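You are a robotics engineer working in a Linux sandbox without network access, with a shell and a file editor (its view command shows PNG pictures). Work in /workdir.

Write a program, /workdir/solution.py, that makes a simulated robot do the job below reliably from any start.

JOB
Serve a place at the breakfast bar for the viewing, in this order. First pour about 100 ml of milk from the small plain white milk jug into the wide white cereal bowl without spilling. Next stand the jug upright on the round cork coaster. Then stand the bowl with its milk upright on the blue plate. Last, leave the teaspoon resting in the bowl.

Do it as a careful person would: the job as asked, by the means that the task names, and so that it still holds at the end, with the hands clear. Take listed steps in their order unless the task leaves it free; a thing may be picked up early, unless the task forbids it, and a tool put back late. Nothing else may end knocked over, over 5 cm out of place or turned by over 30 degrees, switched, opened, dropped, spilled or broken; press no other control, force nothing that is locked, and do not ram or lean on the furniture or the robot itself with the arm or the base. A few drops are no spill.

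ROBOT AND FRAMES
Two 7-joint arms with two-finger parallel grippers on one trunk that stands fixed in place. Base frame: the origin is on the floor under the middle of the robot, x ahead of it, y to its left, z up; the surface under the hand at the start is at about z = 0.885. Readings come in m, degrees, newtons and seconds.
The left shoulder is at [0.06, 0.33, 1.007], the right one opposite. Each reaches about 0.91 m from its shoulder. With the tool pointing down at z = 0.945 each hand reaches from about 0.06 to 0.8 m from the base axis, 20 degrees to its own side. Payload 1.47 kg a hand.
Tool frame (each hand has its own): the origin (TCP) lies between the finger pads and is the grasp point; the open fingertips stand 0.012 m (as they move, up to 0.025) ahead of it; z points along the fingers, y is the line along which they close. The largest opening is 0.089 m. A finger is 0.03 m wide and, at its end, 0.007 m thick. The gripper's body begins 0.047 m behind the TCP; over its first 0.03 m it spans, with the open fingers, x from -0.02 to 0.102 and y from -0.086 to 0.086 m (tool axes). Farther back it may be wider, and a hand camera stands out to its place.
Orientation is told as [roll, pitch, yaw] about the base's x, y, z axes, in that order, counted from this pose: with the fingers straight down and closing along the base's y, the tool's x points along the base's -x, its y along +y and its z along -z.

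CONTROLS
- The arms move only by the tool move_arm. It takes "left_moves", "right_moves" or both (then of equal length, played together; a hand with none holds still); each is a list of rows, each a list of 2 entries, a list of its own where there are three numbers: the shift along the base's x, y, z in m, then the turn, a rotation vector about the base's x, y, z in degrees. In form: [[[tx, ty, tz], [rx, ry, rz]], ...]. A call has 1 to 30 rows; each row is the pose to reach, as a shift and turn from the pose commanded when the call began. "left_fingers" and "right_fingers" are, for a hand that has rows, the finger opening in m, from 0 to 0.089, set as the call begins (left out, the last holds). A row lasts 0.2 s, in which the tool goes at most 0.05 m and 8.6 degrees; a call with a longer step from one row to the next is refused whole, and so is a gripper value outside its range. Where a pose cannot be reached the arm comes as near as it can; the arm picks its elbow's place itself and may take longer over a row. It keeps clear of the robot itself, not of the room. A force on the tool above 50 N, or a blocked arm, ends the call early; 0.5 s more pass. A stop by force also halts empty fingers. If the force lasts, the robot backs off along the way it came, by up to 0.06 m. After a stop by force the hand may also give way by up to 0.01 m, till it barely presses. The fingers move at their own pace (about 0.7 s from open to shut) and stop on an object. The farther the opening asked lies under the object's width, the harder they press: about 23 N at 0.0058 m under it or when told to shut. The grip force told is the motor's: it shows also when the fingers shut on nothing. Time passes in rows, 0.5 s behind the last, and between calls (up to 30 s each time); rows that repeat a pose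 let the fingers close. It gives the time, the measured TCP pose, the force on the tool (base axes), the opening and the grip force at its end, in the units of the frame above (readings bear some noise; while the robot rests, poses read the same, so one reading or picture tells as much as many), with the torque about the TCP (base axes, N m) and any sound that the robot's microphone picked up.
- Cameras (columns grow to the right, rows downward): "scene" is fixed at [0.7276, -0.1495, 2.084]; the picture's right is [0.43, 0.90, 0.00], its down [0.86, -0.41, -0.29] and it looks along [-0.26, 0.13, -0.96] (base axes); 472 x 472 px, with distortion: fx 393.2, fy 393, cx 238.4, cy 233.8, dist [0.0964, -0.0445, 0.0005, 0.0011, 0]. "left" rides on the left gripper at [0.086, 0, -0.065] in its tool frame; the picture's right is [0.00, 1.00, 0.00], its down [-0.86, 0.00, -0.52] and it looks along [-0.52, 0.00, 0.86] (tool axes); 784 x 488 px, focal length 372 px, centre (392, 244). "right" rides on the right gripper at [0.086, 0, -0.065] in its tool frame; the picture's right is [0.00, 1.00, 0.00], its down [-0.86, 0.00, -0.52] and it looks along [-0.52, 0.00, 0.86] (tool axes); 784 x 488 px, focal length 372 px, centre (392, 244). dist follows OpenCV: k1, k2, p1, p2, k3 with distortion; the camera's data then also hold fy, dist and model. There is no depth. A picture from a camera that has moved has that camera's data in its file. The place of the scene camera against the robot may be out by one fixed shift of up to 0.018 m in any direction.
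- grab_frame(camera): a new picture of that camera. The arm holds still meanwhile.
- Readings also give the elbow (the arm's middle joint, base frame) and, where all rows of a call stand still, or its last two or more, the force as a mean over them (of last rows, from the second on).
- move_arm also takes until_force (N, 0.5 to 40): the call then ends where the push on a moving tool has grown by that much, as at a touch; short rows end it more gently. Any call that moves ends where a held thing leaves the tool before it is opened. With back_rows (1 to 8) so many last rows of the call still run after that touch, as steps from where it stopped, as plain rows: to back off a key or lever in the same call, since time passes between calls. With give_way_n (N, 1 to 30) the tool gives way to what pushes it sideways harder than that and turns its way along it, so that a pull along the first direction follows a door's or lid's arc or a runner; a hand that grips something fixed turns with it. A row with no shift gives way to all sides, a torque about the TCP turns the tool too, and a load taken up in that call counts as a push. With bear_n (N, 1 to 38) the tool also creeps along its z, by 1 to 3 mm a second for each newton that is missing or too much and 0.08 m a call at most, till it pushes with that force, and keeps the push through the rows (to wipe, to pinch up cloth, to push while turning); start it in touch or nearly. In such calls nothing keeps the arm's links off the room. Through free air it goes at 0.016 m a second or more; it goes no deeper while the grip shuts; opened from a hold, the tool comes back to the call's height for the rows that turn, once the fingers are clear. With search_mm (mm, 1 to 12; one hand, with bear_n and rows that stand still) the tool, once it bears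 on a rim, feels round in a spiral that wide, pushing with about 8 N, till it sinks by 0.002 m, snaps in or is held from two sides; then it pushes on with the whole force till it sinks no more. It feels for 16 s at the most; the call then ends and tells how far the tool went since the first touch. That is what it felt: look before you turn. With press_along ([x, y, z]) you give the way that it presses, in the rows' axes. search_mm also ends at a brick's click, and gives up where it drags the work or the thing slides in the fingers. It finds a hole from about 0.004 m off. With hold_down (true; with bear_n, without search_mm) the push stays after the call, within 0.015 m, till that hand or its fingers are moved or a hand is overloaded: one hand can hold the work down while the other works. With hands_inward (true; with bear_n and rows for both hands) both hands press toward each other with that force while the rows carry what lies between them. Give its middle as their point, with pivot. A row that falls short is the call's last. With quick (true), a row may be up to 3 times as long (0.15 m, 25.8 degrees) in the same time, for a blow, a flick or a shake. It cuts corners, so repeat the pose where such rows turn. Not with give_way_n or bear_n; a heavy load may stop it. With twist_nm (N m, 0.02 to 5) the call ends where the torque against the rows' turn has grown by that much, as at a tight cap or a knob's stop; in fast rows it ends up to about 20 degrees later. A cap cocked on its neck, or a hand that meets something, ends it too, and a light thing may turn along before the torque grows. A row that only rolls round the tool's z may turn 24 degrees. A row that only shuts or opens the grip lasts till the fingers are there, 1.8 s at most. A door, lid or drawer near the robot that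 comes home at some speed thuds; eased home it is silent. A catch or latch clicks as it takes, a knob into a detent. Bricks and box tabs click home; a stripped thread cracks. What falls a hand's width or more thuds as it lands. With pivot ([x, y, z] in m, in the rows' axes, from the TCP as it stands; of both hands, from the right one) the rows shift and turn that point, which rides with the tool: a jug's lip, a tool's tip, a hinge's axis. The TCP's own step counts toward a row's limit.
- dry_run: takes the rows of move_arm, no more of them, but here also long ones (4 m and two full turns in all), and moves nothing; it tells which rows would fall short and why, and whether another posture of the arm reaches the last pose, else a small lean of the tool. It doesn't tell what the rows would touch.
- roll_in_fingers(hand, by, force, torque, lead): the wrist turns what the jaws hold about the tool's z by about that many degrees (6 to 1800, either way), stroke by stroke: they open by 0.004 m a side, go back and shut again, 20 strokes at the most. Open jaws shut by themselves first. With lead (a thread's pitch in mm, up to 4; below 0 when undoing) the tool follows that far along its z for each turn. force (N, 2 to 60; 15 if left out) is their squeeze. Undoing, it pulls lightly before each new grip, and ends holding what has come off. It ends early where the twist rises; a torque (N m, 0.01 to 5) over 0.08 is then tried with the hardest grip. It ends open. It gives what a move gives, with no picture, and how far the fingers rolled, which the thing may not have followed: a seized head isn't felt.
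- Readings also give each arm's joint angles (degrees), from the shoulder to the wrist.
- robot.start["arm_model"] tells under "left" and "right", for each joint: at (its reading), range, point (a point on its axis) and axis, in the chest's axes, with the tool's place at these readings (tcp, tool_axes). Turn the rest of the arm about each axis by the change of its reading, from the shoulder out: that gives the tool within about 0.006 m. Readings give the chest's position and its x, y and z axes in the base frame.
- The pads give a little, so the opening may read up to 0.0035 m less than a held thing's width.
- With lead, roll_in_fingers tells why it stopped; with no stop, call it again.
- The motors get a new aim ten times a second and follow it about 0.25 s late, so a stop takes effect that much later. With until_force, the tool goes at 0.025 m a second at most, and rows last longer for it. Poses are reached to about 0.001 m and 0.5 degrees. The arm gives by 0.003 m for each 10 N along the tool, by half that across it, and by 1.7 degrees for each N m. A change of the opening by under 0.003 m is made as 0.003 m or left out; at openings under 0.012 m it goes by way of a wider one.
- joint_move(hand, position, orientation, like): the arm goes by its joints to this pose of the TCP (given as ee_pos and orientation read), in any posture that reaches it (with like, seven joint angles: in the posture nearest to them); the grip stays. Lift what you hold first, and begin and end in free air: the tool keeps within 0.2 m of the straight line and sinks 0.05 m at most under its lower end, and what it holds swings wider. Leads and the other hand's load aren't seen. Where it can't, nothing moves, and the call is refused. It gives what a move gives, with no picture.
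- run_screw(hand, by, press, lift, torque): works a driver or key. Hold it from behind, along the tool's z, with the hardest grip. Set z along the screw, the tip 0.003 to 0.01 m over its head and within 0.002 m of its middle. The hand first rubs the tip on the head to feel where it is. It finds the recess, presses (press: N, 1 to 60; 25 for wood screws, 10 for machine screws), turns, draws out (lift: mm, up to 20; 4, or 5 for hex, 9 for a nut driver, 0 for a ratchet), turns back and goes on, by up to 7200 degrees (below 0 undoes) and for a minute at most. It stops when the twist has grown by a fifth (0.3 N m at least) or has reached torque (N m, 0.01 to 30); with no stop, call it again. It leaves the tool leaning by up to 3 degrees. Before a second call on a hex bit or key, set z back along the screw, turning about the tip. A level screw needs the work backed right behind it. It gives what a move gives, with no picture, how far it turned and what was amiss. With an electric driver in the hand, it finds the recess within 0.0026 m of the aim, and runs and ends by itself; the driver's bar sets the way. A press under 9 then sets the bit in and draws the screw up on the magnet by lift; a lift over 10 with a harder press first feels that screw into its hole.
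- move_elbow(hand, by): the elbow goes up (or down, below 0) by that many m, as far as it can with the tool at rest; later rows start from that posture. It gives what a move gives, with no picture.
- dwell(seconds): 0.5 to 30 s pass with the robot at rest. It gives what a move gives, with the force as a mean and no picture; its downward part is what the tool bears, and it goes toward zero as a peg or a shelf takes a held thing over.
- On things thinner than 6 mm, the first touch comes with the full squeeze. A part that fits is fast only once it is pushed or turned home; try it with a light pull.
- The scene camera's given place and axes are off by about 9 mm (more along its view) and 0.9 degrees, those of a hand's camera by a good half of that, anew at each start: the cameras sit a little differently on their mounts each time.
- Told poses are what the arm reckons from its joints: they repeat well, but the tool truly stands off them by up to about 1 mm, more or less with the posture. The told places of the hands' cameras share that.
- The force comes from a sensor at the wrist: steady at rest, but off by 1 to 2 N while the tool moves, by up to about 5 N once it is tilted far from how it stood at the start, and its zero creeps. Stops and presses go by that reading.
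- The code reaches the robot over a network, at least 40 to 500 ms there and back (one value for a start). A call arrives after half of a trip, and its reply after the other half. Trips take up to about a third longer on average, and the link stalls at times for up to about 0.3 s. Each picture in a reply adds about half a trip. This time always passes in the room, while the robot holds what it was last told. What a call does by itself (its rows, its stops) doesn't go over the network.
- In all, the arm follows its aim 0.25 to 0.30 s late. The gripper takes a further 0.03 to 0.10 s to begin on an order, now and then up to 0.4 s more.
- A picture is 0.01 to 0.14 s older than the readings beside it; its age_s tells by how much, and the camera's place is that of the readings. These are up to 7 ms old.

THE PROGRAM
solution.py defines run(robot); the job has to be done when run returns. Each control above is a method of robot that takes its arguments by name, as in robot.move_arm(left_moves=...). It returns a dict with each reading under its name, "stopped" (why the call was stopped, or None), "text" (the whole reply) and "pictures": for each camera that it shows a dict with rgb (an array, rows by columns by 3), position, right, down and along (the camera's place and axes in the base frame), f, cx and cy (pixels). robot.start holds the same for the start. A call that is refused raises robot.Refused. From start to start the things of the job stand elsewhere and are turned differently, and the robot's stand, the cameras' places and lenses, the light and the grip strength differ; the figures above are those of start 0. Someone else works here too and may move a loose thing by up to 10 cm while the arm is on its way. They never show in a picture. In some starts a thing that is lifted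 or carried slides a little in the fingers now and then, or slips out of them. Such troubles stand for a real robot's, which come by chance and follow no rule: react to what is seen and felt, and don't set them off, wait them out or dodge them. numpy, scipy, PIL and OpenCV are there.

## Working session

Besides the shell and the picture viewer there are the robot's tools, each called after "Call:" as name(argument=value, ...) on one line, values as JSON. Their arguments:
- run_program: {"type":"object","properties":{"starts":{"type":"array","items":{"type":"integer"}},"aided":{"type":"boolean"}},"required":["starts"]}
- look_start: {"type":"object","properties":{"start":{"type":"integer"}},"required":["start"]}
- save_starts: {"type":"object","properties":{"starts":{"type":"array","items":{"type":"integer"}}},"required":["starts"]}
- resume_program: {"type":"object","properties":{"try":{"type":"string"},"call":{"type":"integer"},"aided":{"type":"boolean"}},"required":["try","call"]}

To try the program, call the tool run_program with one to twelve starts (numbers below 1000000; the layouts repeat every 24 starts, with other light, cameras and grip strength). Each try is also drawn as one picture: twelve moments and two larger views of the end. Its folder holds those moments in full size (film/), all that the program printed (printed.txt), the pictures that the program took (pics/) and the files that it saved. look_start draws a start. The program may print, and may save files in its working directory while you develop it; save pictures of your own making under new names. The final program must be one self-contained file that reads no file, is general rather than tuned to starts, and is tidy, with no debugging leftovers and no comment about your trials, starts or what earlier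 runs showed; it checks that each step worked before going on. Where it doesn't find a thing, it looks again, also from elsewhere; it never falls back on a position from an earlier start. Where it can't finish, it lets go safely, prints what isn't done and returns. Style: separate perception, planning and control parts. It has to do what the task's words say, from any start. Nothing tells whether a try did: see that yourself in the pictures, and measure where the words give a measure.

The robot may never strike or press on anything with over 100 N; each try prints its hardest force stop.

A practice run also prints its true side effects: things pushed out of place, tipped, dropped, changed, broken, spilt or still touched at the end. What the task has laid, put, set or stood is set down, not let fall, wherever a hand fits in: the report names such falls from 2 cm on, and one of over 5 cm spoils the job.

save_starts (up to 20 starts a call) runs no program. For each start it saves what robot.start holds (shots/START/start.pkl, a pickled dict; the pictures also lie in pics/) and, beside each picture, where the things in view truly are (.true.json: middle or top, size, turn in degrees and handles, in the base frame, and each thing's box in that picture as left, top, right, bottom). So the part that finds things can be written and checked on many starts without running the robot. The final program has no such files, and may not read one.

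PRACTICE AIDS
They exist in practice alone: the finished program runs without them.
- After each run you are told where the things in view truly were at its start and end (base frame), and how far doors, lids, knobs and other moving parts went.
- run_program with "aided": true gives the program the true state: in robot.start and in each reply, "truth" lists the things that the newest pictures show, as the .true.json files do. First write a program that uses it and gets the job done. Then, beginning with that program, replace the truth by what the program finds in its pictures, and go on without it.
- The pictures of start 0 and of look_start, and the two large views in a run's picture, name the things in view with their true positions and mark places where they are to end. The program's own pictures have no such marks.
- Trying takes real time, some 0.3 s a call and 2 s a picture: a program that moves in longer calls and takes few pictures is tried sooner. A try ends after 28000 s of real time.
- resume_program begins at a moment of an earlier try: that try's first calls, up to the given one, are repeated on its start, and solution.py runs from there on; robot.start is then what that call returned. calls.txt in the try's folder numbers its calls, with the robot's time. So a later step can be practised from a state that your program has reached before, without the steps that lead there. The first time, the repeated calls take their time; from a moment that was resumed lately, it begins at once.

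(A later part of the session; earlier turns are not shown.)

```bash
cd /workdir/dev; cat p4_plan.py
```

```text
def ramp(value, easy, hard):
    """0 where a value is easy, rising to 1 where it is hard, and on beyond that."""
    return np.maximum((value - easy) / (hard - easy), 0)


def clearance(balls, radii, posts):
    """Least distance of balls (n, k, 3) from upright posts, given as x, y, radius, top."""
    least = np.full(len(balls), np.inf)
    for x, y, radius, top in posts:
        level = np.maximum(np.hypot(balls[..., 0] - x, balls[..., 1] - y) - radius, 0)
        least = np.minimum(least, (np.hypot(level, np.maximum(balls[..., 2] - top, 0)) - radii).min(axis=1))
    return least


def roof(places, radius, posts):
    """Height of the highest post within a radius of each place; 0 where there is none."""
    near = np.linalg.norm(places[..., None, :2] - posts[:, :2], axis=-1) < posts[:, 2] + radius
    return (near * posts[:, 3]).max(axis=-1, initial=0)


def cheapest(costs, count):
    """The indices of the lowest few costs that aren't barred."""
    order = np.argsort(costs, axis=None)[:count]
    return list(zip(*np.unravel_index(order[costs.flat[order] < BARRED], costs.shape)))


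def spread(places, count):
    """A few of the places, far from each other."""
    if len(places) <= count:
        return places
    chosen = [places[np.linalg.norm(places - places.mean(axis=0), axis=1).argmin()]]
    while len(chosen) < count:
        chosen.append(places[np.linalg.norm(places[:, None] - chosen, axis=2).min(axis=1).argmax()])
    return np.array(chosen)


class Layout:
    """What is known of the bar: the job's things, other things, and where it is bare."""

    def __init__(self, poses, clutter, bare):
        self.poses, self.clutter, self.bare = poses, clutter, bare
        self.among = cv2.convexHull(np.array([pose[:2, 3] for pose in poses.values()], np.float32))

    def posts(self, without):
        return np.array([(*moved(pose, np.array([[x, 0, 0]]))[0, :2], radius, pose[2, 3] + top)
                         for name, pose in self.poses.items() if name != without
                         for x, radius, top in POSTS[name]])

    def all_posts(self, without):
        return np.r_[self.posts(without), self.clutter]

    def beyond(self, places):
        """How far places lie outside the part that is surely on the bar: that among the job's things."""
        return np.array([max(-cv2.pointPolygonTest(self.among, tuple(place), True), 0) for place in places])

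    def free_places(self, name):
        """Bare places for a thing."""
        free = roof(self.bare, LOAD_RADIUS + 0.01, self.all_posts(name)) == 0
        return self.bare[free & (self.beyond(self.bare) == 0)]

    def stopovers(self, name, here):
        """The aim to stand a thing on the bare bar: as near as it can be, or else farther off."""
        places = self.free_places(name)
        distances = np.linalg.norm(places - here[:2, 3], axis=1)
        places = [*places[np.argsort(distances)[:1]], *spread(places[distances < 0.2], 5), *spread(places, 6)]
        places = np.unique(places + [here[:2, 3]] * int(here[2, 3] < BAR + 0.003), axis=0)
        stops = np.array([standing(place, BAR, heading) for place in places for heading in range(0, 360, 15)])
        efforts = np.array([6 * apart(stop, here) + turned_by(stop, here) / 120 for stop in stops])
        return Aim(stops.reshape(-1, 1, 4, 4), efforts, (BY_HANDLE, BY_NECK, BY_RIM, BY_STEM))


class Reach:
    """Judges the postures and the ways of one arm."""

    def __init__(self, chain, other_shoulder):
        self.chain = chain
        self.robot = [MAST, (*chain.shoulder[:2], *OWN_COLUMN), (*other_shoulder[:2], *PARKED_ARM)]
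        self.shunned = []

    def shun(self, pose, cost):
        """Make a tool pose dearer that the arm has failed to get to."""
        self.shunned.append((pose, cost))

    def strain(self, poses, joints, posts=(), clutter=()):
        """How awkward it is to take each tool pose with each posture."""
        tools, points, axes = self.chain.forward(joints)
        wrist, (low, high) = points[:, 4], self.chain.limits
        forearm = wrist[:, None] + np.array([[0], [0.1], [0.2], [0.3]]) * axes[:, None, 4]
        balls = np.concatenate([moved(poses, HAND_BALLS[:, :3]), forearm, points[:, 3:4]], 1)
        radii = np.r_[HAND_BALLS[:, 3], [ARM_RADIUS] * 5]
        needs = np.array([ramp(np.linalg.norm((tools - poses) * (0.2, 0.2, 0.2, 1), axis=(1, 2)), 0.002, 0.004),
                          ramp(np.degrees(np.minimum(joints - low, high - joints)).min(axis=1), 30, 4),
                          ramp(np.linalg.norm(wrist - self.chain.shoulder, axis=1), 0.58, 0.647),
                          ramp(clearance(balls, radii, self.robot), 0.06, 0.005),
                          ramp(clearance(balls, radii, [(0, 0, 2, BAR), *posts]), 0.03, 0.003)])
        cost = 2.5 * (np.minimum(needs, 2) ** 3).sum(axis=0) + BARRED * (needs.max(axis=0) >= 1)
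        cost += ramp(clearance(balls, radii, clutter), 0.02, -0.01) ** 2 + (joints[:, 2::2] ** 2).sum(axis=1) / 12
        for pose, extra in self.shunned:
            cost += extra * (np.linalg.norm((poses - pose) * (1, 1, 1, 12), axis=(1, 2)) < 0.5)
        return cost

    def course(self, joints, series, posts=(), clutter=()):
        """The cost of going from each posture through each series of tool poses, and the
        postures at these poses.  Things count at the poses, not on the way between them."""
        joints = np.array(np.broadcast_to(joints, (len(series), 7)))
        worst, travel, postures = np.zeros(len(series)), np.zeros(len(series)), []
        for poses in np.swapaxes(series, 0, 1):
            live = np.flatnonzero(worst < BARRED)
            if len(live):
                moving = joints[live]
                for going, between in self.chain.steps(moving, poses[live]):
                    rows = live[going]
                    travel[rows] += np.linalg.norm(moving[going] - joints[rows], axis=1)
                    joints[rows] = moving[going]
                    worst[rows] = np.maximum(worst[rows], self.strain(between, joints[rows]))
                worst[live] = np.maximum(worst[live], self.strain(poses[live], joints[live], posts, clutter))
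            postures.append(joints.copy())
        return worst + 0.15 * travel, np.stack(postures, 1)

    def raised(self, pose, joints, height):
        """A tool pose lifted to a height and drawn toward the shoulder as far as that needs; and its posture."""
        pulls = np.array([0, 0.015, 0.03, 0.06, 0.1, 0.15, 0.2, -0.05, -0.1])
        coordinates = np.repeat(self.chain.coordinates(pose[None]), len(pulls), 0)
        coordinates[:, 0] -= pulls
        coordinates[:, 2] += max(height - pose[2, 3], 0)
        poses = self.chain.poses_at(coordinates)
        ends = self.chain.reached(joints, poses)
        best = (self.strain(poses, ends) + 20 * np.abs(pulls)).argmin()
        return poses[best], ends[best]

    def overlook(self, pose, height):
        """A tool pose at a height from which the hand's camera looks down on a thing; and its posture."""
        heading = bearing(pose[:3, 3] - self.chain.shoulder)
        tool = standing(pose[:2, 3], height, heading) @ shift(-0.05) @ aimed(0, 54)
        return self.raised(tool, self.chain.postures(tool[None])[0], height)

    def low_way(self, name, layout, hold, start, series):
        """Tool poses that take a load to the first of a series, round or just over the things
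        between, and leave the arm in a posture to go on through the others."""
        shares, posts = np.linspace(0, 1, 33), layout.all_posts(name)
        direct, bulge = self.chain.arc(start, series[0])(shares), np.sin(np.pi * shares) ** 0.8
        bows = [(0, 0, height) for height in (0, 0.06, 0.12)]
        bows += [bow for size in (0.05, 0.1, 0.16, 0.23) for bow in ring(size, 0, 8)]
        ways, costs = [], []
        for bow, (margin, risk) in itertools.product(bows, ((MARGIN, 0), (0.004, 6))):
            way = direct.copy()
            way[:, :2, 3] += np.outer(bulge, bow[:2])
            load, balls = way @ inv(hold.grip), moved(way, HAND_BALLS[:, :3])
            floor = np.max([roof((load @ shift(x))[:, :3, 3], radius + margin, posts)
                            for x, radius, _ in POSTS[name]], axis=0)
            for_load = np.maximum(floor + LIFT, BAR + hold.style.lift) - load[:, 2, 3]
            for_hand = roof(balls, 0.03 + margin, posts) + HAND_BALLS[:, 3] + 0.01 - balls[..., 2]
            heights = np.maximum(way[:, 2, 3] + np.maximum(for_load, for_hand.max(axis=1)),
                                 direct[:, 2, 3].min() + bulge * bow[2])
            heights[[0, -1]] = np.maximum(heights, direct[:, 2, 3])[[0, -1]]
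            steps = np.linalg.norm(np.diff(way[:, :2, 3], axis=0, prepend=way[:1, :2, 3]), axis=1)
            along = np.cumsum(steps)
            way[:, 2, 3] = (heights - np.abs(along[:, None] - along)).max(axis=1)
            drop = (way @ inv(hold.grip))[:, 2, 3] - BAR
            ways.append(way)
            costs.append(risk + steps @ (1 + (drop / LIFT) ** 2 + 10 * layout.beyond(load[:, :2, 3])))
        obstacles = layout.posts(name), layout.clutter
        strain, postures = self.course(hold.joints, np.array(ways)[:, 2::2], *obstacles)
        later = self.course(postures[:, -1], np.array([series] * len(ways)), *obstacles)[0]
        return [*ways[(costs + strain + later).argmin()], series[0]]


class Planner:
    """Chooses the arm, the grip and the goal for a thing, by running through what the arm would do."""

    def __init__(self, reaches, layout, kind):
        self.reaches, self.layout, self.kind = reaches, layout, kind
        self.obstacles = layout.posts(kind.name), layout.clutter

    def holds(self, poses, styles, count):
        """For each of some poses of the thing, the easiest few holds in which each arm takes it there."""
        styles, grips, dislikes = zip(*(grip for grip in self.kind.grips if grip[0] in styles))
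        grasps = (poses[:, None] @ np.array(grips)).reshape(-1, 4, 4)
        series = np.concatenate([np.stack([grasps @ shift(z=-FAR_LOOK), grasps], 1)] * len(Chain.SEEDS))
        found = [[] for _ in poses]
        for hand, reach in self.reaches.items():
            costs, postures = reach.course(reach.chain.entries(series[:len(grasps), 0]), series, *self.obstacles)
            costs = costs.reshape(-1, len(poses), len(grips)) + dislikes
            postures = postures.reshape(*costs.shape, 2, 7)
            for index, holds in enumerate(found):
                holds += [Hold(hand, styles[k], grips[k], *postures[seed, index, k], costs[seed, index, k])
                          for seed, k in cheapest(costs[:, index], count)]
        return found

    def costs(self, holds, aim):
        """The whole cost of each hold (rows) with each goal of an aim (columns)."""
        costs = np.full((len(holds), len(aim.goals)), BARRED)
        arrivals = np.zeros((*costs.shape, 7))
        for hand, reach in self.reaches.items():
            rows = [row for row, hold in enumerate(holds) if hold.hand == hand and hold.style in aim.styles]
            if rows:
                series = np.concatenate([tool_series(aim.goals, holds[row].grip, aim.target) for row in rows])
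                joints = np.repeat([holds[row].joints for row in rows], len(aim.goals), 0)
                course, postures = reach.course(joints, series, *self.obstacles)
                costs[rows] = course.reshape(len(rows), -1) + aim.costs + [[holds[row].cost] for row in rows]
                arrivals[rows] = postures[:, 0].reshape(len(rows), -1, 7)
        if aim.afterwards:
            chosen = cheapest(costs, 16)
            onward = [holds[row]._replace(joints=arrivals[row, column], cost=0.0) for row, column in chosen]
            costs += DEAD_END
            for index, later in zip(chosen, self.costs(onward, aim.afterwards).min(axis=1)):
                costs[index] += min(later - DEAD_END, 0)
        return costs

    def direct(self, aim, here, held=None):
        """The cheapest way to bring the thing straight to a goal."""
        holds = [held] if held else self.holds(here[None], aim.styles, 16)[0]
        costs = self.costs(holds, aim)
        return next((Handling(costs[row, column], holds[row], goal=aim.goals[column])
                     for row, column in cheapest(costs, 1)), Handling(BARRED))

    def indirect(self, aim, here, held=None):
        """The cheapest way to bring the thing to a goal by setting it down once for a new hold."""
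        stopovers = self.layout.stopovers(self.kind.name, here)
        holds = [held] if held else self.holds(here[None], stopovers.styles, 12)[0]
        costs = self.costs(holds, stopovers)
        firsts = [Handling(costs[:, stop].min() + REGRASP, holds[costs[:, stop].argmin()],
                           stopover=stopovers.goals[stop, 0]) for stop, in cheapest(costs.min(axis=0, initial=BARRED), 100)]
        if not firsts:
            return Handling(BARRED)
        seconds = self.holds(np.array([first.stopover for first in firsts]), aim.styles, 3)
        pairs = [(first, hold._replace(cost=hold.cost + first.cost))
                 for first, holds in zip(firsts, seconds) for hold in holds]
        costs = self.costs([hold for _, hold in pairs], aim)
        return next((pairs[row][0]._replace(cost=costs[row, column]) for row, column in cheapest(costs, 1)),
                    Handling(BARRED))

    def resting_place(self, here, held):
        """The pose on the bare bar at which it is easiest to put the thing down, be it ever so hard."""
        stopovers = self.layout.stopovers(self.kind.name, here)
        return stopovers.goals[self.costs([held], stopovers).argmin(), 0]

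    def handling(self, aim, here, held=None):
        """The hold to take the thing with, and either its goal or where to set it down for a new hold."""
        direct = self.direct(aim, here, held)
        if direct.cost < (3.5 if aim.afterwards else 2.5) * REGRASP:
            return direct
        return min(direct, self.indirect(aim, here, held), key=lambda handling: handling.cost)


def place_for_bowl(reaches, layout, jug):
    """Where to bring the empty bowl, if the jug can hardly be poured where it stands; else None."""
    here = layout.poses["bowl"]
    places = [standing(place, BAR) for place in spread(layout.free_places("bowl"), 6)]
    least, best = BARRED, None
    for plan, choice, enough in ((Planner.direct, [None], 3.5), (Planner.direct, places, 3.5),
                                 (Planner.indirect, [None], 4.5), (Planner.indirect, places[:4], 0)):
        for place in choice:
            other = layout if place is None else Layout({**layout.poses, "bowl": place}, layout.clutter, layout.bare)
            cost = plan(Planner(reaches, other, jug), aim_to_pour(other), layout.poses["jug"]).cost
            cost += 0 if place is None else REGRASP + 3 * apart(place, here)
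            if cost < least:
                least, best = cost, place
        if least < enough * REGRASP:
            break
    return best


def tool_series(goals, grip, target=None):
    """The tool's poses for one or many series of a thing's poses, led by one to look at a target from."""
    series = goals @ grip
    return series if target is None else np.concatenate([viewing(series[..., :1, :, :], target), series], -3)


def is_near(pose, other):
    return apart(pose, other) < 0.015 and abs(wrapped(heading_of(pose) - heading_of(other))) < 12


def parking_pose(chain):
    side = np.sign(chain.shoulder[1])
    return shift(*chain.shoulder + (0.02, 0.35 * side, 0.24)) @ aimed(90 * side, 80)


def survey_poses(chain, side_step):
    """Poses from which a hand looks down on the far and on the near part of its half of the bar."""
    side = np.sign(chain.shoulder[1])
    return [shift(0.6, 0.18 * side + side_step / 2, BAR + 0.43) @ aimed(0, 54),
            shift(0.32, 0.3 * side + side_step, BAR + 0.44) @ aimed(0, 69)]


def pitched(poses, least):
    """Tool poses that point down by some least angle, turned for that about a level axis through the origin."""
    along = poses[..., :3, 2].reshape(-1, 3)
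    level = np.cross((0, 0, 1), along) / np.hypot(along[:, :1], along[:, 1:2])
    more = np.maximum(np.radians(least) + np.arcsin(along[:, 2:]), 0)
    turned = poses.copy()
    turned[..., :3, :] = Rotation.from_rotvec(level * more).as_matrix().reshape(poses[..., :3, :3].shape) @ poses[..., :3, :]
    return turned


def viewing(tools, point):
    """Tool poses, pitched and shifted so that the hand's camera sees a point past the fingers and the jug."""
    tools = pitched(tools, VIEW_PITCH)
    sight = tools[..., :3, :3] @ SIGHT
    camera = point + sight * (VIEW_HEIGHT - point[2]) / sight[..., 2:]
    tools[..., :3, 3] = camera - tools[..., :3, :3] @ CAMERA
    return tools


def jug_grips():
    """From the side, one finger through the handle, on which the jug stays if the grip gives.

    Where no arm reaches that, the jug is first turned or fetched by its neck.
    """
    grips = [(BY_HANDLE, shift(-0.0665, 0, 0.062) @ aimed(side, pitch) @ shift(z=-0.004), cost)
             for side in (90, -90) for pitch, cost in ((18, 0.0), (24, 0.6), (12, 0.3))]
    for side, skew in box((0, 180), (0, 20, -20, 40, -40), [0])[:, :2]:
        for pitch, cost in ((43, 0.5), (33, 1.0), (20, 2.0)):
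            grip = turn("z", side + skew) @ shift(-0.009, 0, 0.099) @ aimed(0, pitch)
            grips.append((BY_NECK, grip, cost + (skew / 30) ** 2))
    return grips


def bowl_grips():
    """A pinch on the rim, along the wall."""
    return [(BY_RIM, turn("z", side) @ shift(0.0735, 0, 0.0615) @ turn("y", 20) @ aimed(facing, 90), 0.0)
            for side in range(0, 360, 20) for facing in (-90, 90)]


def spoon_grips():
    """Across the handle from above, leaning where the reach needs it."""
    grips = []
    for facing, along, across in box((180, 0), (0, -15, 15, -30, 30), (0, -14, 14, -26, 26)):
        tool = turn("y", along) @ turn("x", across) @ aimed(facing, 90)
        lowest = np.abs(tool[2, :2]) @ (0.015, 0.022)  # from the fingertips' middle to their corner
        cost = (along / 25) ** 2 + (across / 14) ** 2 + 0.5 * (facing == 0)
        grips.append((BY_STEM, shift(-0.02, 0, lowest) @ tool @ shift(z=-0.0245), cost))
    return grips


def pouring(bowl, heading, tilt):
    """Pose of the jug at a tilt, its lip as low over the bowl as its belly lets it be."""
    behind, height = (np.interp(tilt, (0, 30, 55, 90), values)
                      for values in ((0.05, 0.035, 0.022, 0.02), (0.125, 0.1, 0.058, 0.04)))
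    return (standing(bowl[:2, 3], bowl[2, 3] + BOWL_HEIGHT + height, heading) @ shift(-behind)
            @ turn("y", tilt) @ shift(-0.036, 0, -JUG_HEIGHT))


def tilt_for(rest):
    """The tilt at which so many ml stay in the jug."""
    return np.interp(-rest, np.negative(JUG_HOLDS), JUG_TILTS)


def aim_at(base, height, style, slack=0.0):
    """Poses just over and on the middle of a base and, at a cost, a little off it."""
    offsets = np.r_[[[0, 0, 0]], ring(slack, 0, 4 if slack else 0)]
    goals = np.array([standing(base[:2, 3] + offset[:2], base[2, 3] + height, heading)
                      for offset in offsets for heading in range(0, 360, 15)])
    return Aim(np.stack([shift(z=LIFT) @ goals, goals], 1), np.repeat(2.0 * offsets.any(axis=1), 24), [style])


def aim_to_pour(layout):
    bowl = layout.poses["bowl"]
    goals = np.array([[pouring(bowl, heading, tilt) for tilt in (0, 30, 60, 90)] for heading in range(0, 360, 15)])
    return Aim(goals, np.zeros(len(goals)), [BY_HANDLE], bowl[:3, 3] + (0, 0, 0.03), aim_at_coaster(layout))


def aim_at_coaster(layout):
    coaster = layout.poses["coaster"]
    return aim_at(coaster, COASTER_HEIGHT, BY_HANDLE, 0.012)._replace(target=coaster[:3, 3])


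def aim_at_plate(layout):
    return aim_at(layout.poses["plate"], PLATE_WELL, BY_RIM)


def aim_into_bowl(layout):
    """The spoon level over the bowl, then with its head on the bowl's floor and its handle just over the rim."""
    bowl = layout.poses["bowl"]
    heads = np.array([standing(bowl[:2, 3], bowl[2, 3], heading) for heading in range(0, 360, 15)])
    resting = heads @ shift(0, 0, 0.016) @ turn("y", 38) @ shift(-0.046)
    above = heads @ shift(-0.03, 0, BOWL_HEIGHT + 0.05)
    return Aim(np.stack([above, resting], 1), np.zeros(len(heads)), [BY_STEM])
```

```bash
cd /workdir/dev; cat p5_control.py; cat p6_job.py | head -230
```

```text
# =============================================================================
# Control
# =============================================================================

LOFT = 1.14  # height from which an empty hand swings freely
ROW_TIME, MOST_ROWS = 0.2, 30


class Setback(Exception):
    """Something went wrong that another attempt may mend."""


class OutOfSight(Setback):
    """A thing isn't near where it was last seen."""

    def __init__(self, name):
        super().__init__(f"the {name} isn't where it should be")
        self.name = name


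def eased(count):
    """Shares of a way, row by row, that start and end gently."""
    return (1 - np.cos(np.linspace(0, np.pi, count + 1)[1:])) / 2


class Arm:
    """One arm with its gripper and its camera."""

    def __init__(self, robot, hand, reach):
        self.robot, self.hand, self.reach, self.chain = robot, hand, reach, reach.chain
        self.reading = robot.start
        self.mount = Sighting(np.eye(4), 0.0)  # how the camera sits, and how surely that is known

    def read(self, name):
        return self.reading[f"{self.hand}_{name}"]

    @property
    def pose(self):
        rotation = Rotation.from_euler("xyz", self.read("orientation"), degrees=True)
        return pose_of(self.read("ee_pos"), rotation.as_matrix() @ TOOL_DOWN)

    @property
    def joints(self):
        return np.radians(self.read("joint angles"))

    @property
    def gap(self):
        return self.read("finger_gap")

    def rows(self, poses):
        now = self.pose
        turns = Rotation.from_matrix(poses[:, :3, :3] @ now[:3, :3].T).as_rotvec(degrees=True)
        return {f"{self.hand}_moves": np.stack([poses[:, :3, 3] - now[:3, 3], turns], 1).tolist()}

    def fail_at(self, pose, reason):
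        """Give up a move, and have later plans keep off its pose."""
        self.reach.shun(pose, 10)
        raise Setback(f"{self.hand} hand to {np.round(pose[:3, 3], 2)}: {reason}")

    def check_reach(self, poses):
        if "fall short" in self.robot.dry_run(**self.rows(poses))["text"]:
            self.fail_at(poses[-1], "out of reach")

    def follow(self, poses, until_force=None):
        """Run through poses, one a row; tells whether the force asked for ended that early."""
        options = {"until_force": until_force} if until_force else {}
        self.reading = self.robot.move_arm(**self.rows(poses), **options)
        stopped = self.reading["stopped"]
        if stopped and "as much as was asked" in stopped:
            return True
        if stopped and "left the tool" in stopped:
            raise Setback(stopped)
        if stopped:
            self.fail_at(self.pose, stopped)
        if np.linalg.norm(self.pose[:3, 3] - poses[-1, :3, 3]) > 0.008 or turned_by(self.pose, poses[-1]) > 4:
            self.fail_at(poses[-1], "fell short")
        return False

    def glide(self, *poses, speed=0.18, spin=35.0, until_force=None):
        """Go smoothly through poses; speed and spin are the peak rates a second."""
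        way = self.chain.arc(self.pose, *poses)
        marks = way(np.linspace(0, 1, 17))
        length = np.linalg.norm(np.diff(marks[:, :3, 3], axis=0), axis=1).max() * 16
        angle = max(turned_by(a, b) for a, b in zip(marks, marks[1:])) * 16
        rows = max(3, np.pi / 2 * max(length / speed, angle / spin) / ROW_TIME)
        legs = int(np.ceil(rows / MOST_ROWS))
        if length > 0.1 or angle > 15:
            self.check_reach(marks[1:])
        shares = eased(int(np.ceil(rows / legs)))
        return any(self.follow(way((leg + shares) / legs), until_force) for leg in range(legs))

    def swing(self, goal, posture):
        """Go by the joints to a pose in free air, and there take a posture."""
        angles = Rotation.from_matrix(goal[:3, :3] @ TOOL_DOWN).as_euler("xyz", degrees=True)
        try:
            self.reading = self.robot.joint_move(hand=self.hand, position=goal[:3, 3].tolist(),
                                                 orientation=angles.tolist(), like=np.degrees(posture).tolist())
        except self.robot.Refused:
            self.glide(goal)
        else:
            if self.reading["stopped"]:
                self.fail_at(goal, self.reading["stopped"])

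    def rise(self, height=LOFT):
        if self.pose[2, 3] < height - 0.01:
            self.glide(self.reach.raised(self.pose, self.joints, height)[0], speed=0.22)

    def go_to(self, goal, posture=None):
        """Bring the empty hand to a pose from above, with the arm in its natural or in a given posture."""
        posture = self.chain.postures(goal[None])[0] if posture is None else posture
        self.rise()
        if goal[2, 3] < LOFT - 0.01:
            self.swing(*self.reach.raised(goal, posture, LOFT))
            self.glide(goal, speed=0.22)
        else:
            self.swing(goal, posture)

    def fingers(self, opening):
        if abs(opening - self.gap) > 0.002:
            self.reading = self.robot.move_arm(**{f"{self.hand}_moves": [[[0, 0, 0], [0, 0, 0]]] * 5,
                                                  f"{self.hand}_fingers": opening})

    def weight(self):
        """What the tool bears now, against a zero that creeps."""
        self.reading = self.robot.dwell(seconds=0.6)
        return -self.read("mean force")[2]

    def view(self):
        """A new view from the hand, the fingers left out of it."""
        picture = self.robot.grab_frame(camera=self.hand)["pictures"][self.hand]
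        if self.gap > OPEN - 0.001:
            self.mount = max(self.mount, calibrate_camera(View(picture), self.pose), key=lambda s: s.score)
        view = View(picture, self.mount.pose)
        for finger in finger_hulls(self.gap):
            view.hide(moved(self.pose, finger))
        return view


# =============================================================================
# The job
# =============================================================================

MILK = 100.0  # ml to pour
MILK_WEIGHT = 0.0101  # N a ml
LARGEST_TIP = 90.0  # ml to pour between two looks
CENTRED = 0.024  # how far from the middle of its base a thing may stand
LIFTING_SPEED, CARRYING_SPEED = 0.04, 0.12
MOST_ROUNDS, MOST_SETBACKS = 24, 8  # for each step

Kind = namedtuple("Kind", "name outline grips")
JUG = Kind("jug", JUG_OUTLINE, jug_grips())
BOWL = Kind("bowl", BOWL_OUTLINE, bowl_grips())
SPOON = Kind("spoon", SPOON_OUTLINE, spoon_grips())


class Load:
    """A thing in a hand."""

    def __init__(self, kind, arm, hold, seat):
        self.kind, self.arm, self.hold = kind, arm, hold
        self.seat = seat  # the tool's pose in the thing's frame, as last seen
        self.planned = seat  # the grip that the last plan was made for

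    @property
    def pose(self):
        return self.arm.pose @ inv(self.seat)

    def grip(self, pivot=0.0):
        """The seat to move by.  Where the thing has swung so far that the hand would lie
        too flat, it is let lean instead, about a point at some height over its foot."""
        return shift(z=pivot) @ pitched(shift(z=-pivot) @ self.seat, LEAST_PITCH)

    def held(self):
        """The hold as it is now, to make a plan for."""
        self.planned = self.grip()
        return self.hold._replace(grip=self.planned, joints=self.arm.joints, cost=0.0)

    def has_slid(self):
        return turned_by(self.grip(), self.planned) > 5

    def is_there(self):
        return self.arm.gap > self.hold.style.gaps[0]

    def feel(self):
        if not self.is_there():
            raise Setback(f"the {self.kind.name} isn't in the fingers")


class Server:
    """Does the job in rounds.  A round of a step looks, plans and acts, and tells whether the
    step is done; it ends early where things turn out otherwise than it was planned for."""

    def __init__(self, robot):
        self.robot = robot
        left, right = Chain(robot.start, "left"), Chain(robot.start, "right")
        self.reaches = {"left": Reach(left, right.shoulder), "right": Reach(right, left.shoulder)}
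        self.arms = {hand: Arm(robot, hand, reach) for hand, reach in self.reaches.items()}
        self.layout = self.load = None
        self.side_steps = itertools.cycle((0.0, 0.15, -0.15))  # each survey looks from other places
        self.parked = set()
        self.filling = JUG_HOLDS[0]  # the most milk that the jug can have held at first
        self.poured = 0.0

    # --- Moving an empty hand ---

    def park(self, arm):
        if arm not in self.parked:
            arm.go_to(parking_pose(arm.chain))
            self.parked.add(arm)

    def travel(self, arm, goal, posture=None):
        """Bring an empty, open hand to a pose, the other arm out of its way."""
        for other in self.arms.values():
            if other is not arm:
                self.park(other)
        self.parked.discard(arm)
        arm.rise()
        arm.fingers(OPEN)
        arm.go_to(goal, posture)

    # --- Looking ---

    def survey(self, names=tuple(FINDERS)):
        """Find things, and whatever else is on the bar; from more places while one is missing."""
        views = []
        for side_step in itertools.islice(self.side_steps, 3):
            for arm in self.arms.values():
                for pose in survey_poses(arm.chain, side_step):
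                    self.travel(arm, pose)
                    views.append(arm.view())
            found = find_all(views, names)
            if len(found) < len(names):
                self.park(self.arms["right"])
                scene = View(self.robot.grab_frame(camera="scene")["pictures"]["scene"])
                found.update(find_all([scene], [name for name in names if name not in found]))
            if len(found) == len(names):
                poses = {**(self.layout.poses if self.layout else {}), **found}
                self.layout = Layout(poses, *map_bar(views, poses))
                return True
        raise Setback("can't find the " + " and the ".join(name for name in names if name not in found))

    def look(self, arm):
        """A view from a hand, with what it holds left out; notes how the jug sits in the fingers."""
        view, load = arm.view(), self.load
        if load and load.kind is JUG:
            pose = find_held_jug(view, load.pose, arm.pose)
            if pose is not None:
                load.seat = inv(pose) @ arm.pose
        if load:
            view.hide(moved(load.pose, HULLS[load.kind.name]))
        return view

    def look_from_above(self, arm, name):
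        """A view of a thing's last place from high over it."""
        if self.load:
            arm.glide(arm.reach.raised(arm.pose, arm.joints, arm.pose[2, 3] + 0.08)[0], speed=LIFTING_SPEED)
        else:
            self.travel(arm, *arm.reach.overlook(self.layout.poses[name], LOFT))
        return self.look(arm)

    def spot(self, view, name):
        """Note where a view shows a thing near its last place; tells whether it does."""
        pose = find_near(view, name, self.layout.poses[name])
        if pose is not None:
            self.layout.poses[name] = pose
        return pose is not None

    def locate(self, arm, name):
        """Find a thing from where the hand is, or else from higher up.

        Gives the view if the thing, and what the hand holds, are as they were planned for; else None.
        """
        last, view = self.layout.poses[name], self.look(arm)
        if self.spot(view, name):
            stayed = is_near(self.layout.poses[name], last) and not (self.load and self.load.has_slid())
            return view if stayed else None
        if not self.spot(self.look_from_above(arm, name), name):
            raise OutOfSight(name)
        return None

    def rests_on(self, arm, name, base):
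        """Whether a thing that the hand has let go of stands on the middle of its base."""
        poses, view = self.layout.poses, self.look(arm)
        if not self.spot(view, name):
            view = self.look_from_above(arm, name)
            if not self.spot(view, name):
                raise OutOfSight(name)
        view.hide(moved(poses[name], HULLS[name]), margin=2)
        self.spot(view, base)
        return apart(poses[name], poses[base]) < CENTRED

    # --- Taking, carrying and setting down ---

    def close_in(self, arm, kind, hold):
        """Feel the last of the way to a grasp; draws back and gives False if the thing has shifted."""
        pose = self.layout.poses[kind.name]
        grasp = pose @ hold.grip
        arm.fingers(hold.style.opening)
        arm.glide(grasp @ shift(z=0.005 - NEAR_LOOK))
        for back in (NEAR_LOOK / 2, -0.006 if kind is SPOON else 0.0):  # beside the spoon, feel for the bar
            touched = arm.glide(grasp @ shift(z=-back), until_force=3.0)
            blocked = touched and np.linalg.norm((arm.pose - grasp)[:3, 3]) > 0.008
            if blocked or find_close_up(arm.view(), kind.outline, pose) is None:
                arm.reach.shun(grasp, 2)
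                arm.glide(shift(z=-0.004) @ grasp @ shift(z=-NEAR_LOOK), speed=LIFTING_SPEED)
                return False
        if touched:
            arm.glide(shift(z=0.0025) @ arm.pose)
        return True

    def pick(self, kind, hold):
        """Take a thing up; False if it stands otherwise than the hold was chosen for."""
        arm, poses = self.arms[hold.hand], self.layout.poses
        self.travel(arm, poses[kind.name] @ hold.grip @ shift(z=-FAR_LOOK), hold.entry)
        if not self.locate(arm, kind.name):
            return False
        arm.glide(poses[kind.name] @ hold.grip @ shift(z=-NEAR_LOOK))
        if not (self.locate(arm, kind.name) and self.close_in(arm, kind, hold)):
            return False
        arm.fingers(0.0)
        self.load = Load(kind, arm, hold, inv(poses[kind.name]) @ arm.pose)
        if not hold.style.gaps[0] < arm.gap < hold.style.gaps[1]:
            self.let_go(poses[kind.name])
            return False
        arm.glide(shift(z=hold.style.lift) @ arm.pose, speed=LIFTING_SPEED)
        self.load.feel()
        return True

    def take(self, kind, aim):
        """Work toward having a thing in a hold that serves an aim; gives the goal once that is so."""
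        if self.load and self.load.kind is not kind:
            self.put_aside()
        planner = Planner(self.reaches, self.layout, kind)
        if self.load:
            handling = planner.handling(aim, self.load.pose, self.load.held())
        else:
            handling = planner.handling(aim, self.layout.poses[kind.name])
        if handling.hold is None:
            self.put_aside()
            raise Setback(f"no way to handle the {kind.name}")
        if not (self.load or self.pick(kind, handling.hold)):
            return None
        if handling.stopover is not None:
            self.stand_at(handling.stopover)
        return handling.goal

    def carry(self, goal, target=None):
        """Bring the load to the first pose of a goal, or to where a target shows on the way there:
        level, gently, and nowhere higher than it has to be."""
        load, arm = self.load, self.load.arm
        hold = load.hold._replace(grip=load.grip(), joints=arm.joints)
        series = tool_series(np.array(goal), hold.grip, target)
        if apart(arm.pose, series[0]) > 0.02 or turned_by(arm.pose, series[0]) > 15:
            way = arm.reach.low_way(load.kind.name, self.layout, hold, arm.pose, series)
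            arm.glide(*way, speed=CARRYING_SPEED)
        elif not np.allclose(series[0], arm.pose, atol=0.001):
            arm.glide(series[0], speed=LIFTING_SPEED)
        load.feel()

    def set_down(self, pose, force=3.0):
        """Lower the load from just over a pose until it stands, then let go and draw back."""
        load, arm = self.load, self.load.arm
        end = pose @ load.grip()
        for _ in range(4):  # a touch that comes early has to be felt twice
            before = arm.pose
            if not arm.glide(shift(z=-0.015) @ end, until_force=force):
```

```bash
cd /workdir/dev; cat p6_job.py | tail -n +231; cat w_dev.py
```

```text
                arm.glide(shift(z=LIFT) @ end)
                raise Setback(f"nothing bears the {load.kind.name}")
            if min(arm.pose[2, 3] - end[2, 3], before[2, 3] - arm.pose[2, 3]) < 0.004:
                break
        self.let_go(self.unhook(pose) if load.hold.style is BY_HANDLE else pose)

    def stand_at(self, pose):
        """Stand the load at a pose; False, and still held, if it has slid on the way."""
        goal = [shift(z=self.load.hold.style.lift) @ pose, pose]
        self.carry(goal)
        if self.load.kind is JUG:
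            self.look(self.load.arm)
            if self.load.has_slid():
                return False
            self.carry(goal)
        self.set_down(pose)
        return True

    def unhook(self, pose):
        """Draw the finger out of the standing jug's handle; gives the jug's pose."""
        arm, entry = self.load.arm, self.load.hold.grip
        arm.fingers(BY_HANDLE.opening)
        for lower in (0.003, 0.005, 0.001):
            arm.glide(pose @ entry, speed=LIFTING_SPEED)
            seen = find_close_up(arm.view(), JUG_OUTLINE, pose)
            pose = pose if seen is None else seen
            arm.glide(pose @ entry, speed=LIFTING_SPEED)
            arm.glide(shift(z=-lower) @ pose @ entry @ shift(z=-0.03), speed=LIFTING_SPEED)
            if find_close_up(arm.view(), JUG_OUTLINE, pose) is not None:
                break
        return pose

    def let_go(self, pose):
        """Open the fingers and draw back from the load, which is taken to lie at a pose."""
        load, arm = self.load, self.load.arm
        arm.fingers(load.hold.style.opening)
        self.layout.poses[load.kind.name], self.load = pose, None
        arm.glide(arm.pose @ shift(z=-NEAR_LOOK), speed=0.1)
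        arm.fingers(OPEN)
        arm.glide(arm.reach.raised(arm.pose @ shift(z=-0.03), arm.joints, arm.pose[2, 3] + 0.06)[0])

    def put_aside(self):
        """Stand what is held, if anything, on the bare place that is easiest for its arm."""
        for _ in range(MOST_SETBACKS):
            if self.load is None:
                return
            planner = Planner(self.reaches, self.layout, self.load.kind)
            self.stand_at(planner.resting_place(self.load.pose, self.load.held()))
        raise Setback(f"the {self.load.kind.name} keeps sliding")

    # --- The steps ---

    def tip(self, heading, start, end, rate):
        """Tilt the jug about its lip, over the bowl, at a mean rate a second."""
        count = int(np.clip(abs(end - start) / rate / ROW_TIME, 6, MOST_ROWS))
        poses = np.array([pouring(self.layout.poses["bowl"], heading, start + (end - start) * share)
                          for share in eased(count)]) @ self.load.grip(JUG_HEIGHT)
        if end > start:
            self.load.arm.check_reach(poses)
        self.load.arm.follow(poses)
        self.load.feel()

    def pour_down_to(self, goal, rest):
        """Tip the jug till it holds no more than a rest, and back; gives the ml by which it grew lighter.

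        Gives None, with nothing poured, where the jug has slid.
        """
        arm, heading = self.load.arm, heading_of(goal[0])
        brim, tilt = tilt_for(self.filling - self.poured), tilt_for(rest)
        self.carry(goal)
        before = arm.weight()
        self.look(arm)
        if self.load.has_slid():
            return None
        self.tip(heading, 0, brim, 18)
        self.tip(heading, brim, tilt, 6)
        self.robot.dwell(seconds=2.0)
        self.tip(heading, tilt, 0, 18)
        return (before - arm.weight()) / MILK_WEIGHT

    def fill_bowl(self, goal, target):
        """Tip the jug further each time and measure in between; False where a new plan is needed."""
        rest = min(self.filling + 25, JUG_HOLDS[0]) - self.poured  # each grip holds the jug a little otherwise
        while True:
            self.carry(goal, target)
            view = self.locate(self.load.arm, "bowl")
            if view is None:
                return False
            self.poured = milk_in(view, self.layout.poses["bowl"]) or self.poured
            if self.poured > MILK - (15 if rest <= JUG_HOLDS[-1] else 7):
                return True
            if rest <= JUG_HOLDS[-1]:
                raise Setback(f"the jug gives no more than {self.poured:.0f} ml")
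            self.filling = rest + self.poured
            rest -= min(MILK - self.poured, LARGEST_TIP)
            weighed = self.pour_down_to(goal, rest)
            if weighed is None:
                return False
            self.poured += max(weighed, 0)

    def pour(self):
        place = None if self.load else place_for_bowl(self.reaches, self.layout, JUG)
        if place is not None:
            goal = self.take(BOWL, aim_at(place, 0.0, BY_RIM))
            if goal is not None:
                self.stand_at(goal[-1])
            return False
        aim = aim_to_pour(self.layout)
        goal = self.take(JUG, aim)
        return goal is not None and self.fill_bowl(goal, aim.target)

    def stand_on(self, kind, base, aim):
        """Stand a thing on the middle of a base."""
        goal, planned = self.take(kind, aim), self.layout.poses[base]
        if goal is None:
            return False
        arm = self.load.arm
        self.carry(goal, aim.target)
        return bool(self.locate(arm, base)
                    and self.stand_at(shift(*(self.layout.poses[base] - planned)[:2, 3]) @ goal[-1])
                    and self.rests_on(arm, kind.name, base))

    def stand_jug(self):
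        return self.stand_on(JUG, "coaster", aim_at_coaster(self.layout))

    def stand_bowl(self):
        return self.stand_on(BOWL, "plate", aim_at_plate(self.layout))

    def leave_spoon(self):
        goal, planned = self.take(SPOON, aim_into_bowl(self.layout)), self.layout.poses["bowl"]
        if goal is None:
            return False
        arm = self.load.arm
        self.carry(goal)
        if not self.locate(arm, "bowl"):
            return False
        resting = shift(*(self.layout.poses["bowl"] - planned)[:2, 3]) @ goal[-1]
        arm.glide(shift(z=0.04) @ resting @ self.load.grip())
        self.load.feel()
        self.set_down(resting, force=1.5)
        view = self.look_from_above(arm, "bowl")
        if self.spot(view, "bowl") and streak_in(view, self.layout.poses["bowl"]) > 0.1:
            return True
        raise OutOfSight("spoon")

    def withdraw(self):
        """Put down what is still held, and take both hands clear."""
        self.put_aside()
        for arm in self.arms.values():
            self.park(arm)
        return True

    # --- Setbacks ---

    def recover(self, setback):
        """Come to a state from which a round can begin."""
        load = self.load
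        if load:
            load.arm.weight()
            if not load.is_there():
                self.let_go(upright(load.pose, BAR))
            elif tilt_of(load.pose) > VIEW_PITCH + 3:
                load.arm.glide(upright(load.pose, load.pose[2, 3] + 0.03) @ load.grip())
        if isinstance(setback, OutOfSight):
            self.put_aside()
            self.survey([setback.name])

    def attempt(self, step):
        """Go through rounds of a step until it is done; tells whether it is."""
        setback, count = None, 0
        for _ in range(MOST_ROUNDS):
            try:
                if setback:
                    self.recover(setback)
                    setback = None
                if step():
                    return True
            except (Setback, self.robot.Refused) as error:
                setback, count = error, count + 1
                print(f"Setback: {error}")
                if count == MOST_SETBACKS:
                    break
        return False


def run(robot):
    server = Server(robot)
    steps = [("find the things on the bar", server.survey),
             ("pour the milk into the bowl", server.pour),
             ("stand the jug on the coaster", server.stand_jug),
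             ("stand the bowl on the plate", server.stand_bowl),
             ("leave the spoon in the bowl", server.leave_spoon)]
    while steps and server.attempt(steps[0][1]):
        steps.pop(0)
    if not server.attempt(server.withdraw):
        print("Not done: take the hands clear")
    for text, _ in steps:
        print(f"Not done: {text}")
    if not steps:
        print(f"Done, with about {server.poured:.0f} ml of milk in the bowl")


# ---- development wrapper ----
import pickle as _pk, time as _time
np.set_printoptions(precision=4, suppress=True, linewidth=170)
_NAMES = {"jug": "milk jug", "bowl": "cereal bowl", "coaster": "coaster", "plate": "side plate", "spoon": "teaspoon"}
_S = {"truth": {}, "n": 0, "log": [], "clock": 0, "calls": 0}
_run = run
import builtins as _b
_DETAIL = []
def print(*a, **k):
    line = " ".join(str(x) for x in a); _DETAIL.append(line)
    if line.startswith(("Setback", "Not done", "Done", "clock")): _b.print(line[:200])


class _Proxy:
    def __init__(s, r):
        s._r = r; s.start = r.start; s.Refused = r.Refused
    def __getattr__(s, k):
        f = getattr(s._r, k)
        def g(**a):
            _S["calls"] += 1
            try:
                r = f(**a)
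            except s.Refused as e:
                print("   REFUSED", k, str(e)[:300]); raise
            _S["clock"] = r.get("clock", _S["clock"])
            if k == "grab_frame":
                _S["n"] += 1
                _S["truth"] = {t["name"]: t for t in r.get("truth", []) if "size" in t}
            if k == "dry_run" and "fall short" in r["text"]:
                print("   DRY", r["text"][:400])
            if r.get("stopped") and "as much as was asked" not in r["stopped"]:
                print("   STOPPED", r["stopped"][:300])
            for l in r["text"].split("\n"):
                if "sound" in l or "heard" in l: print("   ", _S["clock"], l[:200])
            return r
        return g


def _true_pose(name, t):
    if name == "jug":
        return standing(t["centre"], t["foot_top_z"][0], t["yaw"] + 180) @ shift(0.0175)
    return standing(t["centre"], BAR if name in ("plate", "coaster") else t["foot_top_z"][0], t["yaw"] if name == "spoon" else 0)


_vinit = View.__init__
def _v(self, picture, correction=np.eye(4)):
    _vinit(self, picture, correction); self.n = _S["n"]; self.truth = _S["truth"]; self.corr = correction
View.__init__ = _v


def _rec(kind, view, *args, out=None):
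    _S["log"].append(dict(kind=kind, n=view.n, corr=view.corr, clear=cv2.imencode(".png", view.clear)[1], args=args, truth=view.truth, out=out))


def _fmt(p):
    return f"({p[0,3]:.4f},{p[1,3]:.4f},{p[2,3]:.3f}) h{heading_of(p):.0f}"


def _wrap_finder(name, F):
    def g(view, last, half):
        t = view.truth.get(_NAMES[name]); T = _true_pose(name, t) if t else None
        if USE_TRUTH:
            r = Sighting(T, 1.0) if t and np.abs(T[:2, 3] - last[:2, 3]).max() < half else Sighting(None, 0.0)
        else:
            r = F.find(view, last, half)
        _rec(name, view, np.array(last), half, out=tuple(r))
        ok = r.score > (F.nearby if half < 0.5 else F.anywhere)
        if half < 0.5 or ok:
            print(f"   [{_S['calls']}] pic{view.n} {name}:", "" if ok else "MISS", f"{_fmt(r.pose)} s{r.score:.2f} d{apart(r.pose,last)*1000:.0f}" if r.pose is not None else None,
                  f"err {((r.pose-T)[:3,3]*1000).round(1)} {wrapped(heading_of(r.pose)-heading_of(T)):.0f}" if r.pose is not None and t and not USE_TRUTH else "")
            if half < 0.5 and (not ok or apart(r.pose, last) > 0.02): _NOTES.append(f"{name}@{view.n}:" + (f"moved{apart(r.pose,last)*1000:.0f}" if ok else f"miss{r.score:.2f}"))
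        return r
    return F._replace(find=g)


_NOTES = []
for _k in FINDERS:
    FINDERS[_k] = _wrap_finder(_k, FINDERS[_k])

def _scored(f0, *a):
    global fit_outline
    g0 = fit_outline; box_ = []
    def f(*a): box_.append(g0(*a)); return box_[-1]
    fit_outline = f
    r = f0(*a); fit_outline = g0
    return r, max(b.score for b in box_)
_sa = find_close_up
def find_close_up(view, shape, pose):
    name = {id(JUG_OUTLINE): "jug", id(BOWL_OUTLINE): "bowl", id(SPOON_OUTLINE): "spoon"}[id(shape)]
    r, sc = _scored(_sa, view, shape, pose); t = view.truth.get(_NAMES[name]); T = _true_pose(name, t) if t else None
    _rec("close", view, name, pose, out=(r, sc))
    print(f"   [{_S['calls']}] pic{view.n} close {name} {sc:.2f}", f"d{apart(r,pose)*1000:.1f}" if r is not None else "MISS",
          f"true-exp {((inv(pose)@T)[:3,3]*1000).round(1)} {wrapped(heading_of(T)-heading_of(pose)):.0f} tilt {t['tilt']}" if t else "")
    if sc < 0.55: _NOTES.append(f"close-{name}@{view.n}:{sc:.2f}")
    if USE_TRUTH and t: return T if apart(T, pose) < 0.006 else None
    return r
_fh = find_held_jug
def find_held_jug(view, last, tool):
    r, sc = _scored(_fh, view, last, tool); t = view.truth.get("milk jug")
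    _rec("held", view, last, tool, out=(r, sc))
    d = Rotation.from_matrix((inv(last) @ r)[:3, :3]).as_rotvec(degrees=True) if r is not None else None
    print(f"   [{_S['calls']}] pic{view.n} in hand s{sc:.2f}", "MISS" if r is None else f"turn {d.round(0)} tilt {tilt_of(r):.0f}", f"true {t['tilt']}" if t else "")
    if r is None or np.linalg.norm(d) > 4: _NOTES.append(f"held@{view.n}:" + (f"miss{sc:.2f}" if r is None else f"turn{np.linalg.norm(d):.0f}"))
    return None if USE_TRUTH else r
_edge = milk_edge
def milk_edge(view, bowl):
    _S["edge"] = _edge(view, bowl); return _S["edge"]
_milk = milk_in
def milk_in(view, bowl):
    v = _milk(view, bowl); _rec("milk", view, bowl, out=v); print(f"   pic{view.n} MILK {v}", np.array(_S["edge"])); _NOTES.append(f"ml{v or 0:.0f}/{_S['edge'][1]:.2f}"); return v
_feel = Load.feel
def _fl(self):
    g = _S.get("gap"); _feel(self); _S["gap"] = (self.kind.name, self.arm.gap)
    if g and g[0] == self.kind.name and abs(g[1] - self.arm.gap) > 0.0005:
        print(f"   [{_S['calls']}] GAP {g} -> {self.arm.gap}"); _NOTES.append(f"gap-{g[0]}{g[1]*1000:.1f}>{self.arm.gap*1000:.1f}")
Load.feel = _fl
_look = Server.look
def _lk(self, arm):
    v = _look(self, arm)
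    t = self.load and v.truth.get(_NAMES[self.load.kind.name])
    if t: print(f"   pic{v.n} held {self.load.kind.name} tilt {t['tilt']}/{tilt_of(self.load.pose):.0f} off {((_true_pose(self.load.kind.name, t) - self.load.pose)[:3,3]*1000).round(0)} gap {arm.gap}")
    _rec("look", v, dict(self.layout.poses), self.load and self.load.pose, arm.pose)
    return v
Server.look = _lk
_sp = streak_in
def streak_in(view, bowl):
    r = _sp(view, bowl); _rec("inbowl", view, bowl, out=r); print(f"   pic{view.n} spoon in bowl", r); _NOTES.append(f"streak{r:.2f}"); return r
_pdt = Server.pour_down_to
def _pd(self, goal, rest):
    r = _pdt(self, goal, rest); print(f"   [{_S['calls']}] TIP to rest {rest:.0f} weighed {r}"); _NOTES.append(f"r{rest:.0f}w{r:.0f}" if r is not None else "slid"); return r
Server.pour_down_to = _pd
_map = map_bar
def map_bar(views, poses):
    r = _map(views, poses); _S["log"].append(dict(kind="map", ns=[v.n for v in views], poses=dict(poses))); print("   map", len(r[0]), len(r[1])); return r

_handling = Planner.handling
def _h(self, aim, here, held=None):
    p = _handling(self, aim, here, held)
    _S["log"].append(dict(kind="plan", thing=self.kind.name, poses=dict(self.layout.poses), clutter=self.layout.clutter, bare=self.layout.bare, here=here, held=held and tuple(held._replace(style=tuple(held.style))), call=_S["calls"]))
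    if p.hold:
        z = p.hold.grip[:3, 2]
        print(f"[{_S['calls']}] t={_S['clock']:.0f} PLAN {self.kind.name} {p.hold.hand} pitch {-np.degrees(np.arcsin(z[2])):.0f} skew {bearing(z):.0f} cost {p.cost:.1f}",
              "stop " + _fmt(p.stopover) if p.stopover is not None else "goal " + _fmt(p.goal[0]))
        if self.kind is JUG: _NOTES.append(f"[{'h' if held else p.hold.hand[0].upper()}{p.cost:.0f}{'stop' if p.stopover is not None else ''}]")
    return p
Planner.handling = _h
_pfb = place_for_bowl
def place_for_bowl(*a):
    r = _pfb(*a)
    if r is not None: print("BOWL to", _fmt(r)); _NOTES.append("[bowl]")
    return r

_fingers = Arm.fingers
def _f(self, opening):
    _S.pop("gap", None)
    if opening == 0: _S["w0"] = self.weight() if WEIGH else 0
    _fingers(self, opening)
    if opening == 0: print(f"   [{_S['calls']}] shut gap {self.gap:.4f} force {self.read('finger_force')} F {self.read('force')} z {self.pose[2,3]:.4f}")
Arm.fingers = _f
_sd = Server.set_down
def _s(self, goal, force=3.0):
    _S["end"] = goal @ self.load.grip()
    _sd(self, goal, force)
Server.set_down = _s
_lg = Server.let_go
def _l(self, pose):
    arm = self.load.arm; kind = self.load.kind
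    if "end" in _S: print(f"   [{_S['calls']}] release {kind.name} dz {(arm.pose[2,3]-_S['end'][2,3])*1000:.1f} gap {arm.gap}")
    _S.pop("end", None); _lg(self, pose)
Server.let_go = _l
_carry = Reach.low_way
def _c(self, name, layout, hold, start, series):
    w = _carry(self, name, layout, hold, start, series); P = (np.array(w) @ inv(hold.grip))[:, :3, 3]
    c, J = self.course(hold.joints, np.r_[w, series][None], layout.posts(name), layout.clutter)
    print(f"   [{_S['calls']}] way {np.linalg.norm(np.diff(P,axis=0),axis=1).sum():.2f}/{apart(start,series[0]):.2f} s{c[0]:.1f} foot mm", ((P[::3,2]-BAR)*1000).round().astype(int), np.degrees(J[0,len(w)-1]).round().astype(int))
    if c[0] > 8: _NOTES.append(f"way{c[0]:.0f}")
    return w
Reach.low_way = _c


_follow = Arm.follow
def _fo(self, poses, until_force=None):
    a = self.read("joint angles"); p0 = self.pose
    try: return _follow(self, poses, until_force)
    finally: _S["log"].append(dict(kind="move", hand=self.hand, call=_S["calls"], a=a, b=self.read("joint angles"), p0=p0, poses=poses, p1=self.pose, force=self.read("force")))
Arm.follow = _fo
_swing = Arm.swing
def _sw(self, goal, posture):
    a = self.read("joint angles"); like = np.degrees(posture)
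    try: return _swing(self, goal, posture)
    finally:
        _S["log"].append(dict(kind="swing", hand=self.hand, call=_S["calls"], a=a, b=self.read("joint angles"), like=like, p1=self.pose))
        d = np.abs(like - self.read("joint angles")).max()
        if d > 8: print(f"   [{_S['calls']}] SWING", like.round(), self.read("joint angles")); _NOTES.append(f"swing{d:.0f}")
Arm.swing = _sw


def _dump(self):
    if self.take(BOWL, aim_at_plate(self.layout)) is None: return False
    arm = self.load.arm
    arm.glide(shift(z=0.09) @ arm.pose); P = self.load.pose; g = self.load.seat; a = bearing(g[:3, 3])
    best = None
    for sign in (1, -1):
        poses = [P @ turn("z", a) @ shift(0, 0, 0.05) @ turn("x", sign * t) @ shift(0, 0, -0.05) @ turn("z", -a) @ g for t in np.linspace(0, 85, 31)[1:]]
        try:
            arm.check_reach(np.array(poses)); back = arm.pose
            arm.follow(np.array(poses)); self.robot.dwell(seconds=6); arm.follow(np.array(poses[::-1])); break
        except Setback as e: print("Setback", e)
    raise SystemExit
if DUMP: Server.stand_bowl = _dump


def run(robot):
    t0 = _time.process_time()
    try:
        if SURVEY_ONLY: Server(_Proxy(robot)).survey()
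        else: _run(_Proxy(robot))
    except SystemExit: pass
    finally:
        _pk.dump(_S["log"], open("log.pkl", "wb"))
        _b.print(" ".join(_NOTES)[:700])
        print(f"clock {_S['clock']} calls {_S['calls']} pics {_S['n']} cpu {_time.process_time()-t0:.0f}")
        open("detail.txt", "w").write("\n".join(_DETAIL) + "\n")
```

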